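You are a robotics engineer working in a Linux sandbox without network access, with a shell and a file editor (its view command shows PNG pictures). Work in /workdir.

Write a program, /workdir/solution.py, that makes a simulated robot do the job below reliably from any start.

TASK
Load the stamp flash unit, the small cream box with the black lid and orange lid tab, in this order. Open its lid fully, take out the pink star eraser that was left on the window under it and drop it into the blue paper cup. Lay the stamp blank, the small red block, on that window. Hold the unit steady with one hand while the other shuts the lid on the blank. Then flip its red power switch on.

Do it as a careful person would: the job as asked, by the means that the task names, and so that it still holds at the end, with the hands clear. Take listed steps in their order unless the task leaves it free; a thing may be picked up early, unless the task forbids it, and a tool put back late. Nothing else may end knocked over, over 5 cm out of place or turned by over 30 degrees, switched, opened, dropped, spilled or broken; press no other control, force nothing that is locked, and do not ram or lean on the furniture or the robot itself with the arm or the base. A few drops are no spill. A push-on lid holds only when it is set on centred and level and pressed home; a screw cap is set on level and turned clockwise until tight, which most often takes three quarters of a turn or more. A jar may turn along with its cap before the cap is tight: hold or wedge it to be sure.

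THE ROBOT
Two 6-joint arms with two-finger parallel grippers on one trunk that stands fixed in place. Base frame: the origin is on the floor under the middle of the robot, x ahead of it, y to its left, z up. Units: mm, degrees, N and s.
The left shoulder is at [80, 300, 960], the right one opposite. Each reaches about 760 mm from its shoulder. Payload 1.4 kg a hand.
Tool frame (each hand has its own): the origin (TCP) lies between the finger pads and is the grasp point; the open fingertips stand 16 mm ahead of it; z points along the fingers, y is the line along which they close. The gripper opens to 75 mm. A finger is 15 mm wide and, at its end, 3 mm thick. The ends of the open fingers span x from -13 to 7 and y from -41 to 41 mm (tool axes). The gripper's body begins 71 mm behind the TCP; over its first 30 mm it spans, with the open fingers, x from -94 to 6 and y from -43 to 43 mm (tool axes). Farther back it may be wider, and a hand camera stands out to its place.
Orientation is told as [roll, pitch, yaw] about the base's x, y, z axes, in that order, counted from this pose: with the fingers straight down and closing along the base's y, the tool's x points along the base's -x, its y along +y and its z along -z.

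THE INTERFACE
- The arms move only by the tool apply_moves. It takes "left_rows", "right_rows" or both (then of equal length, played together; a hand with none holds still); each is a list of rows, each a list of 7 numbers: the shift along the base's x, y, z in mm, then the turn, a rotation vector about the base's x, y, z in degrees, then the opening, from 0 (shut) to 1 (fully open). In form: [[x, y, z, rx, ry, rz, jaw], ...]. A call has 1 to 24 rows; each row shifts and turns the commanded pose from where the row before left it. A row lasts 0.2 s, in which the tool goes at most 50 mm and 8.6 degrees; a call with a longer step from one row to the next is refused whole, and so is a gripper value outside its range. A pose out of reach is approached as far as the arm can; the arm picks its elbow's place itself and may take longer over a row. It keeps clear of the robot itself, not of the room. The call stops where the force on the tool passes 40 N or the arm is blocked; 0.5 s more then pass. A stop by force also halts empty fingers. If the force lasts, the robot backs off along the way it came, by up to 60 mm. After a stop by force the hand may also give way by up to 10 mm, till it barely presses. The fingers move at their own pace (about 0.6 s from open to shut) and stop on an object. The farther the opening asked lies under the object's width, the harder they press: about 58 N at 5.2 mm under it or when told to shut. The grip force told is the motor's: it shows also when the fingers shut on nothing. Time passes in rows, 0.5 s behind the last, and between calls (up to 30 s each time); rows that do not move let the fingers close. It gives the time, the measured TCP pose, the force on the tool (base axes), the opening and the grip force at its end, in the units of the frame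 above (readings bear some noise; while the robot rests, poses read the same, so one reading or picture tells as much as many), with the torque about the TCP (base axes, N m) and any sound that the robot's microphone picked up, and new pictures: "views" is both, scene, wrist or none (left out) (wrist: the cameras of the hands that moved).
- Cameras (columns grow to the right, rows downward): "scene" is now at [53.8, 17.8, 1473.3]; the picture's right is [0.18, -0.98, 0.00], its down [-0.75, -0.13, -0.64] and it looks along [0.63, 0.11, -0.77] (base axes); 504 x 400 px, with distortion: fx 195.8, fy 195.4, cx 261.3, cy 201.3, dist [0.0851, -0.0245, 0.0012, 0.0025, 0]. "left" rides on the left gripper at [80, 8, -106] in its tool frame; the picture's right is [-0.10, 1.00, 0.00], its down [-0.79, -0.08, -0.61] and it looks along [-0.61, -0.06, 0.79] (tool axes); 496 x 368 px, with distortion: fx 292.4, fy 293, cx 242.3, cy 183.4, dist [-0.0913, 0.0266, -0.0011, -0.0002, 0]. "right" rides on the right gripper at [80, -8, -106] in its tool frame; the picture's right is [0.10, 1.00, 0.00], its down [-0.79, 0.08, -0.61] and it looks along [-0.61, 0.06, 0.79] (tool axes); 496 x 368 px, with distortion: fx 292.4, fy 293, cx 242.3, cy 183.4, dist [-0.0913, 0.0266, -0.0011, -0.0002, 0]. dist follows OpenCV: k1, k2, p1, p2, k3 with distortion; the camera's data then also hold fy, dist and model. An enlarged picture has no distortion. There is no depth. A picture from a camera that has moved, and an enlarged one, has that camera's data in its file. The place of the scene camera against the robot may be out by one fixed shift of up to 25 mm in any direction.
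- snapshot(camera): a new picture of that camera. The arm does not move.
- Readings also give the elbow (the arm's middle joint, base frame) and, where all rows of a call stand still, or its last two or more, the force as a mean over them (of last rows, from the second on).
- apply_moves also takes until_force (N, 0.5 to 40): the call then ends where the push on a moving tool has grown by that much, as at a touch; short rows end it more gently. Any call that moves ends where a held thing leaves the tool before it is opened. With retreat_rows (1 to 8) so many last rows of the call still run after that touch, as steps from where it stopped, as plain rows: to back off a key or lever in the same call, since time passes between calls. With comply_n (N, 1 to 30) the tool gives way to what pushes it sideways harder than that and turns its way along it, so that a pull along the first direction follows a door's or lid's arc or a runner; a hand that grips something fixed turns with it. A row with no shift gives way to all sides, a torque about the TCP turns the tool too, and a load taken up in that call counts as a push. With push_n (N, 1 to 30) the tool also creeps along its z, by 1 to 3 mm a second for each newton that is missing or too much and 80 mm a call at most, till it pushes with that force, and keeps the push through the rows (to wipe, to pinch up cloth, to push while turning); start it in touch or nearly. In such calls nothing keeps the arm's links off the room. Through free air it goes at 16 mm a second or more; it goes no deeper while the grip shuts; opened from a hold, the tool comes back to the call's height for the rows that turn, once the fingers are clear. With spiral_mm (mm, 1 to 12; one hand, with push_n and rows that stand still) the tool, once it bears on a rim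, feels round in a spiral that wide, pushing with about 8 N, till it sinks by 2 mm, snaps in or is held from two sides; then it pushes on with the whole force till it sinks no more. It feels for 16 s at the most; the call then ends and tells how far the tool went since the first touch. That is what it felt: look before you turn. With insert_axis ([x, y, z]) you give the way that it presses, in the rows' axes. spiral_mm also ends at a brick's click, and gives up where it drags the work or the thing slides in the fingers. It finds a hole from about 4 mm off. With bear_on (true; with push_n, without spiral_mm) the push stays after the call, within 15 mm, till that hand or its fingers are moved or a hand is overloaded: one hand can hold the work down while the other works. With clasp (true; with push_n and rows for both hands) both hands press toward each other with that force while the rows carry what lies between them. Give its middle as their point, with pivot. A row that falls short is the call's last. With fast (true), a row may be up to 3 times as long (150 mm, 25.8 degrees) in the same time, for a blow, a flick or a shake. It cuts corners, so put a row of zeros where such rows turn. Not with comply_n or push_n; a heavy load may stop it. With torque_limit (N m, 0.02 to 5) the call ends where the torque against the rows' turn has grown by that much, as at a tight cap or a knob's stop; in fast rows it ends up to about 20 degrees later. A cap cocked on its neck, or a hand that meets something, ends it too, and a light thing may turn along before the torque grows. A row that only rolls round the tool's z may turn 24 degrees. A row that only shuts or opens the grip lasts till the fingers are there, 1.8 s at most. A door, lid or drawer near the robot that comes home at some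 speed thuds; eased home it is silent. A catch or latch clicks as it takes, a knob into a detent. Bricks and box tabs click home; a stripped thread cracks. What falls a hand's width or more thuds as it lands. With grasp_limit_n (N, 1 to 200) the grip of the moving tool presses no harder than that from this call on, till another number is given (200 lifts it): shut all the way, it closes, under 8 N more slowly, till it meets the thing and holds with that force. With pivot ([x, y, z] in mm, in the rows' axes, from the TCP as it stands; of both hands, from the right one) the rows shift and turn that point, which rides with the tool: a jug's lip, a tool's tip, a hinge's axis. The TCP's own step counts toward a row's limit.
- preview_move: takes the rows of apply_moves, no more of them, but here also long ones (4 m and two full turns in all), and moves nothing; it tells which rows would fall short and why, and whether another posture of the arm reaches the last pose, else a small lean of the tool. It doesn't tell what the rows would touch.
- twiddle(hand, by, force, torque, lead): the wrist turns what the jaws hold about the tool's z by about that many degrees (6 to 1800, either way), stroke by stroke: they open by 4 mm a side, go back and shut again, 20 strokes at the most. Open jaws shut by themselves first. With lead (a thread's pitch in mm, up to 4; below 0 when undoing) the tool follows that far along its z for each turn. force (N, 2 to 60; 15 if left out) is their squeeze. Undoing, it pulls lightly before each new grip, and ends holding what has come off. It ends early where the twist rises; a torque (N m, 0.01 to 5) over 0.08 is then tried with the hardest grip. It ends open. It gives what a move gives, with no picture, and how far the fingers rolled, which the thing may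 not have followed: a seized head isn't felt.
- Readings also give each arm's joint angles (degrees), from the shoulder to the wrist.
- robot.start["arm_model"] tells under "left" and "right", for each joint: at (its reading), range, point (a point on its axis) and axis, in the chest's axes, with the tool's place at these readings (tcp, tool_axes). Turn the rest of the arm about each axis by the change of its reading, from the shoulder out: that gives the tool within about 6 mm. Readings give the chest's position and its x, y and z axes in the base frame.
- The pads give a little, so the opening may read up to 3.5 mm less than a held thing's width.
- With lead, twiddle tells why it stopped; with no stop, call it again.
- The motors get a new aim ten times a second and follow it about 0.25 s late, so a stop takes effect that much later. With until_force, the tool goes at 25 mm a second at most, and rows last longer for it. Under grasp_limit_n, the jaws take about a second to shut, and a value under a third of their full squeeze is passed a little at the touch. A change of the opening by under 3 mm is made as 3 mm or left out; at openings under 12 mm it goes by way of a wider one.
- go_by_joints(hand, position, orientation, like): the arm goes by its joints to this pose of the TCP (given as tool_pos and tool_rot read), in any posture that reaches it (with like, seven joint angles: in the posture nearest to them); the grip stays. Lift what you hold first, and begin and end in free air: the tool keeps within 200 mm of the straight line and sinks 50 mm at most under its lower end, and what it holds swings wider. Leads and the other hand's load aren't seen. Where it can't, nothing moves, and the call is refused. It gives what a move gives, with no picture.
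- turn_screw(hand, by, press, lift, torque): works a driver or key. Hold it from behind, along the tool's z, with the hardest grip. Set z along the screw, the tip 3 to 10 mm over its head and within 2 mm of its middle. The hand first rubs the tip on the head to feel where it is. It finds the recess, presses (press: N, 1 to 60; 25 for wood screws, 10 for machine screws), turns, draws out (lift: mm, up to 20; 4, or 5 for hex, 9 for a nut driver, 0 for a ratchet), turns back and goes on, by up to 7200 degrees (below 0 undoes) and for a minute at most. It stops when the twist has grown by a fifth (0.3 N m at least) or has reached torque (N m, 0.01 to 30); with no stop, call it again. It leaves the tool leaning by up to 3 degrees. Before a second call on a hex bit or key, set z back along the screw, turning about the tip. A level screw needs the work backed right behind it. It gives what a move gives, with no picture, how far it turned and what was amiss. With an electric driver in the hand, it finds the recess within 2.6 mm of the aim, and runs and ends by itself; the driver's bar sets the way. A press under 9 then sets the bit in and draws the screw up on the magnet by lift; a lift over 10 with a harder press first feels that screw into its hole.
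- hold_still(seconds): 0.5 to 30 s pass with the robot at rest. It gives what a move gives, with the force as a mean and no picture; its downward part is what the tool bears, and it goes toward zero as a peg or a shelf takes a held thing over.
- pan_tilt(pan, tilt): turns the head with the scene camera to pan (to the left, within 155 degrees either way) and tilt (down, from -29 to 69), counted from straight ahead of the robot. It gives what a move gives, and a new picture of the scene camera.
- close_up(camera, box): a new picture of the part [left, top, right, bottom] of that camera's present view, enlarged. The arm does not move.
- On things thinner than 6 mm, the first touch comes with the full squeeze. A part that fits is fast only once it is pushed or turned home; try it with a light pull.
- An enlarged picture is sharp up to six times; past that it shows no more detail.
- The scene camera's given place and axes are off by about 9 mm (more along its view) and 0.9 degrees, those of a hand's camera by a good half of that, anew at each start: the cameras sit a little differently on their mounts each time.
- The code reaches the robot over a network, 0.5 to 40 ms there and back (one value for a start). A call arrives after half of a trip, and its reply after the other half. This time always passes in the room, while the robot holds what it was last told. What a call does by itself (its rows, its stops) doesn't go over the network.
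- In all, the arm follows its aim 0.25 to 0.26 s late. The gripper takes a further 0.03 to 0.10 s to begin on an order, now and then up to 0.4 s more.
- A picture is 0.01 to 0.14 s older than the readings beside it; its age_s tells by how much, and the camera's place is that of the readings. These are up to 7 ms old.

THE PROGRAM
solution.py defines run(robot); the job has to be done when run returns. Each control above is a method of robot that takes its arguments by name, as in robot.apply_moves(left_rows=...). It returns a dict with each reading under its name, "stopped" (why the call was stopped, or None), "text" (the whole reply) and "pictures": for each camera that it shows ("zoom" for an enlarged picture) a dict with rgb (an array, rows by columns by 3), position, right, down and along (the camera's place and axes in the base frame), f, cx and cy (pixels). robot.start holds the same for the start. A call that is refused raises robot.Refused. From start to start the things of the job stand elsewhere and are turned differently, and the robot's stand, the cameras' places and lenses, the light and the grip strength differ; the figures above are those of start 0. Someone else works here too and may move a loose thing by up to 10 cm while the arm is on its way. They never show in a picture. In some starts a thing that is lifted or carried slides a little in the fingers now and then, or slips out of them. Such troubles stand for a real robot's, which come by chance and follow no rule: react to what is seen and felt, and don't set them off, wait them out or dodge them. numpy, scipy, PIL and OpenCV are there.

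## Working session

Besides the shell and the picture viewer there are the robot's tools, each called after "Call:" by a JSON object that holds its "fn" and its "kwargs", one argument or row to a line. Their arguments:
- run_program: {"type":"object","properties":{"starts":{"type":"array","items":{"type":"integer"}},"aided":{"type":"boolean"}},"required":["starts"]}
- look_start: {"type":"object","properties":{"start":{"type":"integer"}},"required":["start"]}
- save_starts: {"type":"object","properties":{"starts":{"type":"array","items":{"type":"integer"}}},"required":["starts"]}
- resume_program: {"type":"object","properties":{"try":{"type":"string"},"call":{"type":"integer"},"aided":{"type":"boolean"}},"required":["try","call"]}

Start 0 reads:
time: 0.0
left_tool_pos: [396.3, 302.7, 885.3]
left_tool_rot: [0.3, 0.1, -0.1]
left_ft_force: [-0.2, 0.7, -0.9]
left_wrist_torque: [0.01, 0.02, -0.01]
left_finger_gap: 75.0
left_grasp_force: 0.0
left_joint angles: [-0.2, 26.7, 0.0, 93.3, 60.1, 90.3, -0.3]
left_elbow: [199.2, 300.9, 1196.1]
right_tool_pos: [398.9, -298.8, 884.4]
right_tool_rot: [0.4, -0.4, 0.3]
right_ft_force: [-0.7, 0.6, -0.6]
right_wrist_torque: [0.01, 0.0, 0.0]
right_finger_gap: 75.0
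right_grasp_force: 0.1
right_joint angles: [0.0, 26.8, 0.0, 93.2, 59.6, 89.6, -0.3]
right_elbow: [198.9, -300.1, 1196.1]
chest position: [-0.1, 0.1, 960.0]
chest axes: [[1.0, 0.0, 0.0], [0.0, 1.0, 0.0], [0.0, 0.0, 1.0]]
head pan, tilt: [10.1, 49.9]
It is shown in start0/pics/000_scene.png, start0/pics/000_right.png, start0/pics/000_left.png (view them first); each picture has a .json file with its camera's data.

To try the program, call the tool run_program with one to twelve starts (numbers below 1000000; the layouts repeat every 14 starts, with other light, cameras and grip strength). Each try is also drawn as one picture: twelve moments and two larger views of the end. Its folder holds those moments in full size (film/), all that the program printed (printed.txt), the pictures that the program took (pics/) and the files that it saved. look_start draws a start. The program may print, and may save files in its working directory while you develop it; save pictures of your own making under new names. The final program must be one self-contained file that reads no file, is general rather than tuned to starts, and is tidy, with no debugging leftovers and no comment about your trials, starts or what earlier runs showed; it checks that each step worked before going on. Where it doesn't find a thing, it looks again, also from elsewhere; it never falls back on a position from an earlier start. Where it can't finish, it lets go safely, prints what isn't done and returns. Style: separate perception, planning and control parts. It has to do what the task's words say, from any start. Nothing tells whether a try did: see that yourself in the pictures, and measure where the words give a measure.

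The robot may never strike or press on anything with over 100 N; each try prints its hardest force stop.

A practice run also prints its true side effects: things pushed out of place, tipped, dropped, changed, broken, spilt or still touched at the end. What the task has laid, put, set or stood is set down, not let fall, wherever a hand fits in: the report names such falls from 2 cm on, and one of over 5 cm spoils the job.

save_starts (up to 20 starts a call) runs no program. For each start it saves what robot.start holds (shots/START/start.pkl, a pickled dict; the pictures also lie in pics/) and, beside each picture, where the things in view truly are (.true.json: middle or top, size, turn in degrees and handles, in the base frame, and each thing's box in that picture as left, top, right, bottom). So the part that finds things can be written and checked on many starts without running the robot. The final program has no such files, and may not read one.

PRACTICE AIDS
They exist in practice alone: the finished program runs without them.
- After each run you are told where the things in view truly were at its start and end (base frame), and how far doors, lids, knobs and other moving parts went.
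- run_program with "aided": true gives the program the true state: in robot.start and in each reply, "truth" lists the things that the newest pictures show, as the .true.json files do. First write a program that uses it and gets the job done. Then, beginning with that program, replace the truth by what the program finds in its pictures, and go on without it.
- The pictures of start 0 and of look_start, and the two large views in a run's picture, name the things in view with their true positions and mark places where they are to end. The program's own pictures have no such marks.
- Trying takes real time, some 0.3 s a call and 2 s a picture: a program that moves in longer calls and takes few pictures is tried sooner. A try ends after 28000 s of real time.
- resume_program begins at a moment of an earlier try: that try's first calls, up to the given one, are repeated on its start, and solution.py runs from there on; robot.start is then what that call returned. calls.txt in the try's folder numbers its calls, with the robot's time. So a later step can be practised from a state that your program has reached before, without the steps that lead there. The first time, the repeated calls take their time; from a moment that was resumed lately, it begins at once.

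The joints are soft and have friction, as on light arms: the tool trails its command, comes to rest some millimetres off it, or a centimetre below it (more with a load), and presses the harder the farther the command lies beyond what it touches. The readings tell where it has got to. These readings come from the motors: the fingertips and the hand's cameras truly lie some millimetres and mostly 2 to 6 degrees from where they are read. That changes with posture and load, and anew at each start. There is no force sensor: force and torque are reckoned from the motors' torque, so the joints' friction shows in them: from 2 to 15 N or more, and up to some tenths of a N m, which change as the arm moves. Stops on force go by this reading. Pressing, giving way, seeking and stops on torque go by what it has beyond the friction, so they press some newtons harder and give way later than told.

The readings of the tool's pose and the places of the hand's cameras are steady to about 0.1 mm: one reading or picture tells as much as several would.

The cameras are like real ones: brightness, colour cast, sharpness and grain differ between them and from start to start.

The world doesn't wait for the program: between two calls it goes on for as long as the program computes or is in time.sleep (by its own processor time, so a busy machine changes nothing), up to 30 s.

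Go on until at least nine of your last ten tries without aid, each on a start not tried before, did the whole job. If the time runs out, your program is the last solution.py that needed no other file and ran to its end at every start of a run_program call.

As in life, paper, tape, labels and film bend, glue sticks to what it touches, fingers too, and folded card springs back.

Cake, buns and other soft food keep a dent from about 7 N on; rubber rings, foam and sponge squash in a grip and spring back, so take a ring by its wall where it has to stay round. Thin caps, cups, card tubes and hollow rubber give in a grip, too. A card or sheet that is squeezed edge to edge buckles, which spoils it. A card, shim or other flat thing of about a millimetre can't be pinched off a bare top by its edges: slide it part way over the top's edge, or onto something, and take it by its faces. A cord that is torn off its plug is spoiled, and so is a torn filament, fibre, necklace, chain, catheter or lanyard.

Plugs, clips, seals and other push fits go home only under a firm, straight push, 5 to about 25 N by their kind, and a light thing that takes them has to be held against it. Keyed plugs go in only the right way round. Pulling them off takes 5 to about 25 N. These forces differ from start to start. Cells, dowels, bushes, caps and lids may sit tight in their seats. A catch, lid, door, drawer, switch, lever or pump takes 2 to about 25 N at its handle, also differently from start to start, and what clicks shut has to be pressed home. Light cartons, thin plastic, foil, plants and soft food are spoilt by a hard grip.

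```bash
cd /workdir; ls -laR . | head -50; cat start0/pics/*.json; nproc; free -g; python3 -c "import numpy, scipy, cv2, PIL; print(numpy.__version__, scipy.__version__, cv2.__version__, PIL.__version__)"; pip list 2>/dev/null
```

```text
.:
total 16
drwxr-xr-x  4 agent agent 4096 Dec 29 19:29 .
drwxr-xr-x 22 root  root  4096 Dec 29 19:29 ..
drwxr-xr-x  2 agent agent 4096 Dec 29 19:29 pics
drwxr-xr-x  3 agent agent 4096 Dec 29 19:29 start0

./pics:
total 8
drwxr-xr-x 2 agent agent 4096 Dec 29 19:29 .
drwxr-xr-x 4 agent agent 4096 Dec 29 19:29 ..

./start0:
total 12
drwxr-xr-x 3 agent agent 4096 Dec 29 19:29 .
drwxr-xr-x 4 agent agent 4096 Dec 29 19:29 ..
drwxr-xr-x 2 agent agent 4096 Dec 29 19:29 pics

./start0/pics:
total 808
drwxr-xr-x 2 agent agent   4096 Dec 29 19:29 .
drwxr-xr-x 3 agent agent   4096 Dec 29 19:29 ..
-rw-r--r-- 1 agent agent    275 Jan  1  1970 000_left.json
-rw-r--r-- 1 agent agent 242995 Jan  1  1970 000_left.png
-rw-r--r-- 1 agent agent    276 Jan  1  1970 000_right.json
-rw-r--r-- 1 agent agent 249274 Jan  1  1970 000_right.png
-rw-r--r-- 1 agent agent    270 Jan  1  1970 000_scene.json
-rw-r--r-- 1 agent agent 308869 Jan  1  1970 000_scene.png
{"position": [316.3, 309.6, 991.1], "right": [0.0971, 0.9952, 0.0056], "down": [0.7873, -0.0803, 0.6113], "along": [0.6089, -0.055, -0.7914], "f": 292.4, "cx": 242.3, "cy": 183.4, "fy": 293.0, "dist": [-0.0913, 0.0266, -0.0011, -0.0002, 0], "model": "radial", "age_s": 0.043}{"position": [319.0, -308.1, 989.5], "right": [-0.1051, 0.9944, 0.0059], "down": [0.7817, 0.0789, 0.6186], "along": [0.6147, 0.0696, -0.7858], "f": 292.4, "cx": 242.3, "cy": 183.4, "fy": 293.0, "dist": [-0.0913, 0.0266, -0.0011, -0.0002, 0], "model": "radial", "age_s": 0.025}{"position": [53.8, 17.8, 1473.3], "right": [0.1755, -0.9845,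 0.0], "down": [-0.7534, -0.1343, -0.6437], "along": [0.6337, 0.113, -0.7653], "f": 195.8, "cx": 261.3, "cy": 201.3, "fy": 195.4, "dist": [0.0851, -0.0245, 0.0012, 0.0025, 0], "model": "radial", "age_s": 0.03}2
               total        used        free      shared  buff/cache   available
Mem:               3           0           3           0           0           3
Swap:              0           0           0
2.3.5 1.16.1 4.12.0 12.3.0
```

View /workdir/start0/pics/000_scene.png

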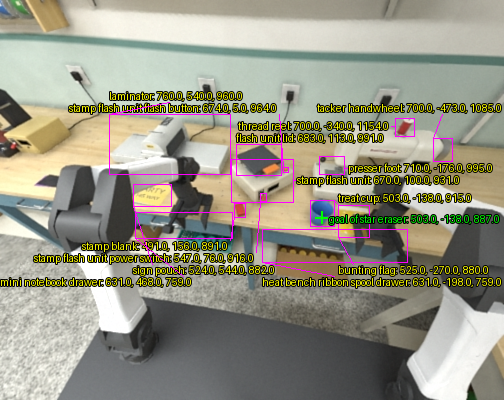

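View /workdir/start0/pics/000_right.png

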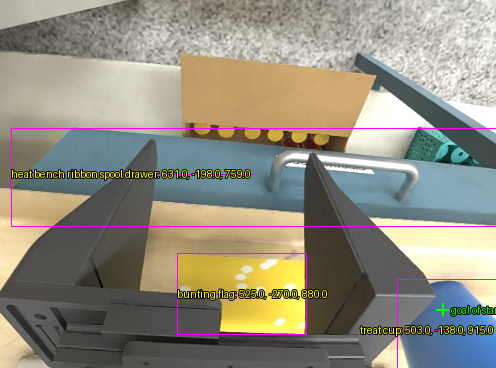

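View /workdir/start0/pics/000_left.png

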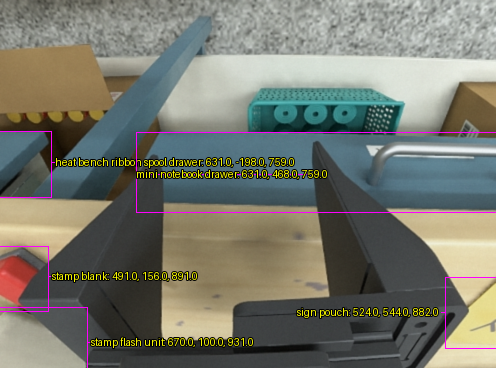

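Call:
{"fn": "save_starts", "kwargs": {
  "starts": [0,1,2,3,4,5,6,7,8,9,10,11,12,13]
}}

```text
shots/0: start.pkl, pics/000_scene.true.json, pics/000_right.true.json, pics/000_left.true.json
shots/1: start.pkl, pics/000_scene.true.json, pics/000_right.true.json, pics/000_left.true.json
shots/2: start.pkl, pics/000_scene.true.json, pics/000_right.true.json, pics/000_left.true.json
shots/3: start.pkl, pics/000_scene.true.json, pics/000_right.true.json, pics/000_left.true.json
shots/4: start.pkl, pics/000_scene.true.json, pics/000_right.true.json, pics/000_left.true.json
shots/5: start.pkl, pics/000_scene.true.json, pics/000_right.true.json, pics/000_left.true.json
shots/6: start.pkl, pics/000_scene.true.json, pics/000_right.true.json, pics/000_left.true.json
shots/7: start.pkl, pics/000_scene.true.json, pics/000_right.true.json, pics/000_left.true.json
shots/8: start.pkl, pics/000_scene.true.json, pics/000_right.true.json, pics/000_left.true.json
shots/9: start.pkl, pics/000_scene.true.json, pics/000_right.true.json, pics/000_left.true.json
shots/10: start.pkl, pics/000_scene.true.json, pics/000_right.true.json, pics/000_left.true.json
shots/11: start.pkl, pics/000_scene.true.json, pics/000_right.true.json, pics/000_left.true.json
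shots/12: start.pkl, pics/000_scene.true.json, pics/000_right.true.json, pics/000_left.true.json
shots/13: start.pkl, pics/000_scene.true.json, pics/000_right.true.json, pics/000_left.true.json
```

Call:
{"fn": "look_start", "kwargs": {
  "start": 1
}}

```text
time: 0.0
left_tool_pos: [395.6, 301.5, 887.5]
left_tool_rot: [0.4, 0.3, -0.3]
left_ft_force: [-0.9, -0.2, -0.4]
left_wrist_torque: [-0.01, 0.02, 0.02]
left_finger_gap: 75.0
left_grasp_force: 0.1
left_joint angles: [0.0, 26.5, 0.0, 93.1, 60.7, 90.4, -0.2]
left_elbow: [197.9, 300.0, 1196.0]
right_tool_pos: [397.3, -302.5, 884.4]
right_tool_rot: [-0.3, 0.0, 0.1]
right_ft_force: [0.8, 0.1, 0.5]
right_wrist_torque: [-0.01, 0.0, -0.02]
right_finger_gap: 75.0
right_grasp_force: 0.0
right_joint angles: [-0.2, 26.8, 0.0, 93.3, 59.9, 90.3, -0.3]
right_elbow: [198.9, -301.0, 1196.1]
chest position: [-0.1, -0.1, 960.0]
chest axes: [[1.0, 0.0, 0.0], [0.0, 1.0, 0.0], [0.0, 0.0, 1.0]]
head pan, tilt: [-13.3, 36.9]
pictures: runs/002_start1/pics/000_scene.png, runs/002_start1/pics/000_right.png, runs/002_start1/pics/000_left.png
```

```bash
cd /workdir; ls -R shots/0; python3 -c "
import pickle, json
d=pickle.load(open('shots/0/start.pkl','rb'))
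for k,v in d.items():
    if k=='pictures':
        for c,p in v.items(): print(c,{a:(b if a!='rgb' else b.shape) for a,b in p.items()})
    else: print(k,':',v)
print(open('shots/0/pics/000_scene.true.json').read())
"
```

```text
shots/0:
pics
start.pkl

shots/0/pics:
000_left.json
000_left.png
000_left.true.json
000_right.json
000_right.png
000_right.true.json
000_scene.json
000_scene.png
000_scene.true.json
stopped : None
text : time: 0.0
left_tool_pos: [396.3, 302.7, 885.3]
left_tool_rot: [0.3, 0.1, -0.1]
left_ft_force: [-0.2, 0.7, -0.9]
left_wrist_torque: [0.01, 0.02, -0.01]
left_finger_gap: 75.0
left_grasp_force: 0.0
left_joint angles: [-0.2, 26.7, 0.0, 93.3, 60.1, 90.3, -0.3]
left_elbow: [199.2, 300.9, 1196.1]
right_tool_pos: [398.9, -298.8, 884.4]
right_tool_rot: [0.4, -0.4, 0.3]
right_ft_force: [-0.7, 0.6, -0.6]
right_wrist_torque: [0.01, 0.0, 0.0]
right_finger_gap: 75.0
right_grasp_force: 0.1
right_joint angles: [0.0, 26.8, 0.0, 93.2, 59.6, 89.6, -0.3]
right_elbow: [198.9, -300.1, 1196.1]
chest position: [-0.1, 0.1, 960.0]
chest axes: [[1.0, 0.0, 0.0], [0.0, 1.0, 0.0], [0.0, 0.0, 1.0]]
head pan, tilt: [10.1, 49.9]
time : 0.0
left_tool_pos : [396.3, 302.7, 885.3]
left_tool_rot : [0.3, 0.1, -0.1]
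left_ft_force : [-0.2, 0.7, -0.9]
left_wrist_torque : [0.01, 0.02, -0.01]
left_finger_gap : 75.0
left_grasp_force : 0.0
left_joint angles : [-0.2, 26.7, 0.0, 93.3, 60.1, 90.3, -0.3]
left_elbow : [199.2, 300.9, 1196.1]
right_tool_pos : [398.9, -298.8, 884.4]
right_tool_rot : [0.4, -0.4, 0.3]
right_ft_force : [-0.7, 0.6, -0.6]
right_wrist_torque : [0.01, 0.0, 0.0]
right_finger_gap : 75.0
right_grasp_force : 0.1
right_joint angles : [0.0, 26.8, 0.0, 93.2, 59.6, 89.6, -0.3]
right_elbow : [198.9, -300.1, 1196.1]
chest position : [-0.1, 0.1, 960.0]
chest axes : [[1.0, 0.0, 0.0], [0.0, 1.0, 0.0], [0.0, 0.0, 1.0]]
head pan, tilt : [10.1, 49.9]
scene {'position': array([  53.8,   17.8, 1473.3]), 'right': array([ 0.1755, -0.9845,  0.    ]), 'down': array([-0.7534, -0.1343, -0.6437]), 'along': array([ 0.6337,  0.113 , -0.7653]), 'f': 195.8, 'cx': 261.3, 'cy': 201.3, 'fy': 195.4, 'dist': array([ 0.0851, -0.0245,  0.0012,  0.0025,  0.    ]), 'model': 'radial', 'age_s': 0.03, 'rgb': (400, 504, 3)}
right {'position': array([ 319. , -308.1,  989.5]), 'right': array([-0.1051,  0.9944,  0.0059]), 'down': array([0.7817, 0.0789, 0.6186]), 'along': array([ 0.6147,  0.0696, -0.7858]), 'f': 292.4, 'cx': 242.3, 'cy': 183.4, 'fy': 293.0, 'dist': array([-0.0913,  0.0266, -0.0011, -0.0002,  0.    ]), 'model': 'radial', 'age_s': 0.025, 'rgb': (368, 496, 3)}
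left {'position': array([316.3, 309.6, 991.1]), 'right': array([0.0971, 0.9952, 0.0056]), 'down': array([ 0.7873, -0.0803,  0.6113]), 'along': array([ 0.6089, -0.055 , -0.7914]), 'f': 292.4, 'cx': 242.3, 'cy': 183.4, 'fy': 293.0, 'dist': array([-0.0913,  0.0266, -0.0011, -0.0002,  0.    ]), 'model': 'radial', 'age_s': 0.043, 'rgb': (368, 496, 3)}
arm_model : {'left': {'at': [-0.23, 26.69, 0.0, 93.31, 60.1, 90.32, -0.28], 'range': [[-148.0, 173.0], [-88.0, 118.0], [0.0, 0.0], [2.0, 175.0], [-88.0, 88.0], [2.0, 178.0], [-118.0, 118.0]], 'point': [[60.0, 300.0, -40.9], [80.0, 300.1, 0.0], [80.0, 300.1, 0.0], [198.6, 300.5, 235.9], [440.7, 301.5, 165.4], [480.1, 301.7, 91.3], [440.5, 301.7, 56.1]], 'axis': [[0.0, 0.0, -1.0], [-0.0039, 1.0, 0.0], [0.0, 0.0, 0.0], [-0.0039, 1.0, 0.0], [-0.0039, 1.0, 0.0], [1.0, 0.0039, -0.0017], [0.0017, -0.0056, 1.0]], 'slides': [False, False, False, False, False, False, False], 'tcp': [396.3, 302.5, -74.9], 'tool_axes': [[-1.0, 0.0009, 0.0017], [0.0009, 1.0, 0.0056], [-0.0017, 0.0056, -1.0]]}, 'right': {'at': [0.05, 26.8, 0.0, 93.23, 59.59, 89.62, -0.29], 'range': [[-148.0, 173.0], [-88.0, 118.0], [0.0, 0.0], [2.0, 175.0], [-88.0, 88.0], [2.0, 178.0], [-118.0, 118.0]], 'point': [[60.0, -300.0, -40.9], [80.0, -300.0, 0.0], [80.0, -300.0, 0.0], [199.0, -299.9, 235.6], [441.2, -299.7, 165.0], [481.2, -299.7, 91.2], [441.9, -299.5, 55.7]], 'axis': [[0.0, 0.0, 1.0], [-0.0008, 1.0, 0.0], [0.0, 0.0, 0.0], [-0.0008, 1.0, 0.0], [-0.0008, 1.0, 0.0], [-1.0, -0.0008, -0.0067], [0.0067, 0.0067, -1.0]], 'slides': [False, False, False, False, False, False, False], 'tcp': [398.8, -298.8, -75.6], 'tool_axes': [[-1.0, -0.0058, -0.0067], [-0.0058, 1.0, 0.0066], [0.0067, 0.0067, -1.0]]}}
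{"time_s": 0.0, "things": [{"name": "flash unit lid", "centre": [683.0, 113.0, 991.0], "handles": [[626.0, 56.0, 994.0]], "moves": "turns", "axis": [-0.71, 0.71, 0.0], "pivot": [730.0, 160.0, 990.0], "now": -0.0, "shut_open": [0.0, 100.0], "box": [236, 144, 281, 175]}, {"name": "treat cup", "centre": [503.0, -138.0, 915.0], "size": [76.0, 74.0, 70.0], "yaw": -123.0, "tilt": 0, "foot_top_z": [880.0, 950.0], "box": [310, 200, 334, 226]}, {"name": "stamp blank", "centre": [491.0, 156.0, 891.0], "size": [54.0, 32.0, 23.0], "yaw": -154.0, "tilt": 0, "foot_top_z": [880.0, 903.0], "box": [234, 203, 245, 217]}, {"name": "stamp flash unit", "centre": [670.0, 100.0, 931.0], "size": [200.0, 180.0, 102.0], "yaw": -45.0, "tilt": 0, "foot_top_z": [880.0, 982.0], "box": [231, 159, 293, 202]}, {"name": "stamp flash unit power switch", "centre": [547.0, 76.0, 916.0], "handles": [[543.0, 72.0, 913.0]], "moves": "turns", "axis": [-0.71, 0.71, 0.0], "pivot": [557.0, 86.0, 922.0], "now": -0.0, "shut_open": [0.0, 48.0], "box": [260, 193, 266, 201]}, {"name": "bunting flag", "centre": [525.0, -270.0, 880.0], "corners": [[590.0, -325.0, 880.0], [590.0, -215.0, 880.0], [460.0, -215.0, 880.0], [460.0, -325.0, 880.0]], "top_z": 880.0, "own_corners": [[460.0, -215.0, 880.0], [460.0, -325.0, 880.0], [590.0, -325.0, 880.0], [590.0, -215.0, 880.0]], "lies_open": 1.0, "box": [338, 205, 369, 237]}, {"name": "sign pouch", "centre": [524.0, 544.0, 882.0], "size": [154.0, 111.0, 1.0], "yaw": -93.0, "tilt": 0, "foot_top_z": [881.0, 882.0], "box": [133, 184, 171, 206]}, {"name": "heat bench ribbon spool drawer", "centre": [631.0, -198.0, 759.0], "handles": [[436.0, -198.0, 796.0]], "moves": "slides", "axis": [-1.0, 0.0, 0.0], "now": 0.0, "shut_open": [0.0, 315.0], "box": [262, 229, 407, 262]}, {"name": "mini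 notebook drawer", "centre": [631.0, 468.0, 759.0], "handles": [[436.0, 468.0, 796.0]], "moves": "slides", "axis": [-1.0, 0.0, 0.0], "now": 0.0, "shut_open": [0.0, 315.0], "box": [135, 212, 232, 238]}, {"name": "presser foot", "centre": [710.0, -176.0, 995.0], "handles": [[712.0, -135.0, 1000.0]], "moves": "slides", "axis": [0.0, 0.0, 1.0], "now": 30.0, "shut_open": [0.0, 30.0], "box": [319, 156, 344, 174]}, {"name": "tacker handwheel", "centre": [700.0, -473.0, 1085.0], "moves": "turns", "axis": [0.0, -1.0, 0.0], "pivot": [700.0, -470.0, 1085.0], "now": 0.0, "shut_open": [0.0, 360.0], "box": [433, 138, 452, 161]}, {"name": "thread reel", "centre": [700.0, -340.0, 1154.0], "size": [28.0, 28.0, 45.0], "yaw": -90.0, "tilt": 0, "foot_top_z": [1132.0, 1177.0], "box": [395, 118, 414, 136]}, {"name": "stamp flash unit flash button", "centre": [674.0, 5.0, 964.0], "handles": [[674.0, 5.0, 968.0]], "moves": "slides", "axis": [0.0, 0.0, -1.0], "now": -0.0, "shut_open": [0.0, 3.0], "box": [283, 167, 288, 172]}, {"name": "laminator", "centre": [760.0, 540.0, 960.0], "size": [500.0, 230.0, 160.0], "yaw": -90.0, "tilt": 0, "foot_top_z": [880.0, 1040.0], "box": [109, 114, 230, 174]}]}
```

```bash
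cd /workdir; python3 -c "
from PIL import Image
ims=[Image.open(f'shots/{i}/pics/000_scene.png') for i in range(14)]
print([im.size for im in ims])
for k in range(0,14,6):
    W=Image.new('RGB',(504*3,800))
    for j,im in enumerate(ims[k:k+6]): W.paste(im,(504*(j%3),400*(j//3)))
    W.save(f'/tmp/m{k}.png')
"
```

```text
[(504, 400), (504, 400), (504, 400), (504, 400), (504, 400), (504, 400), (504, 400), (504, 400), (504, 400), (504, 400), (504, 400), (504, 400), (504, 400), (504, 400)]
```

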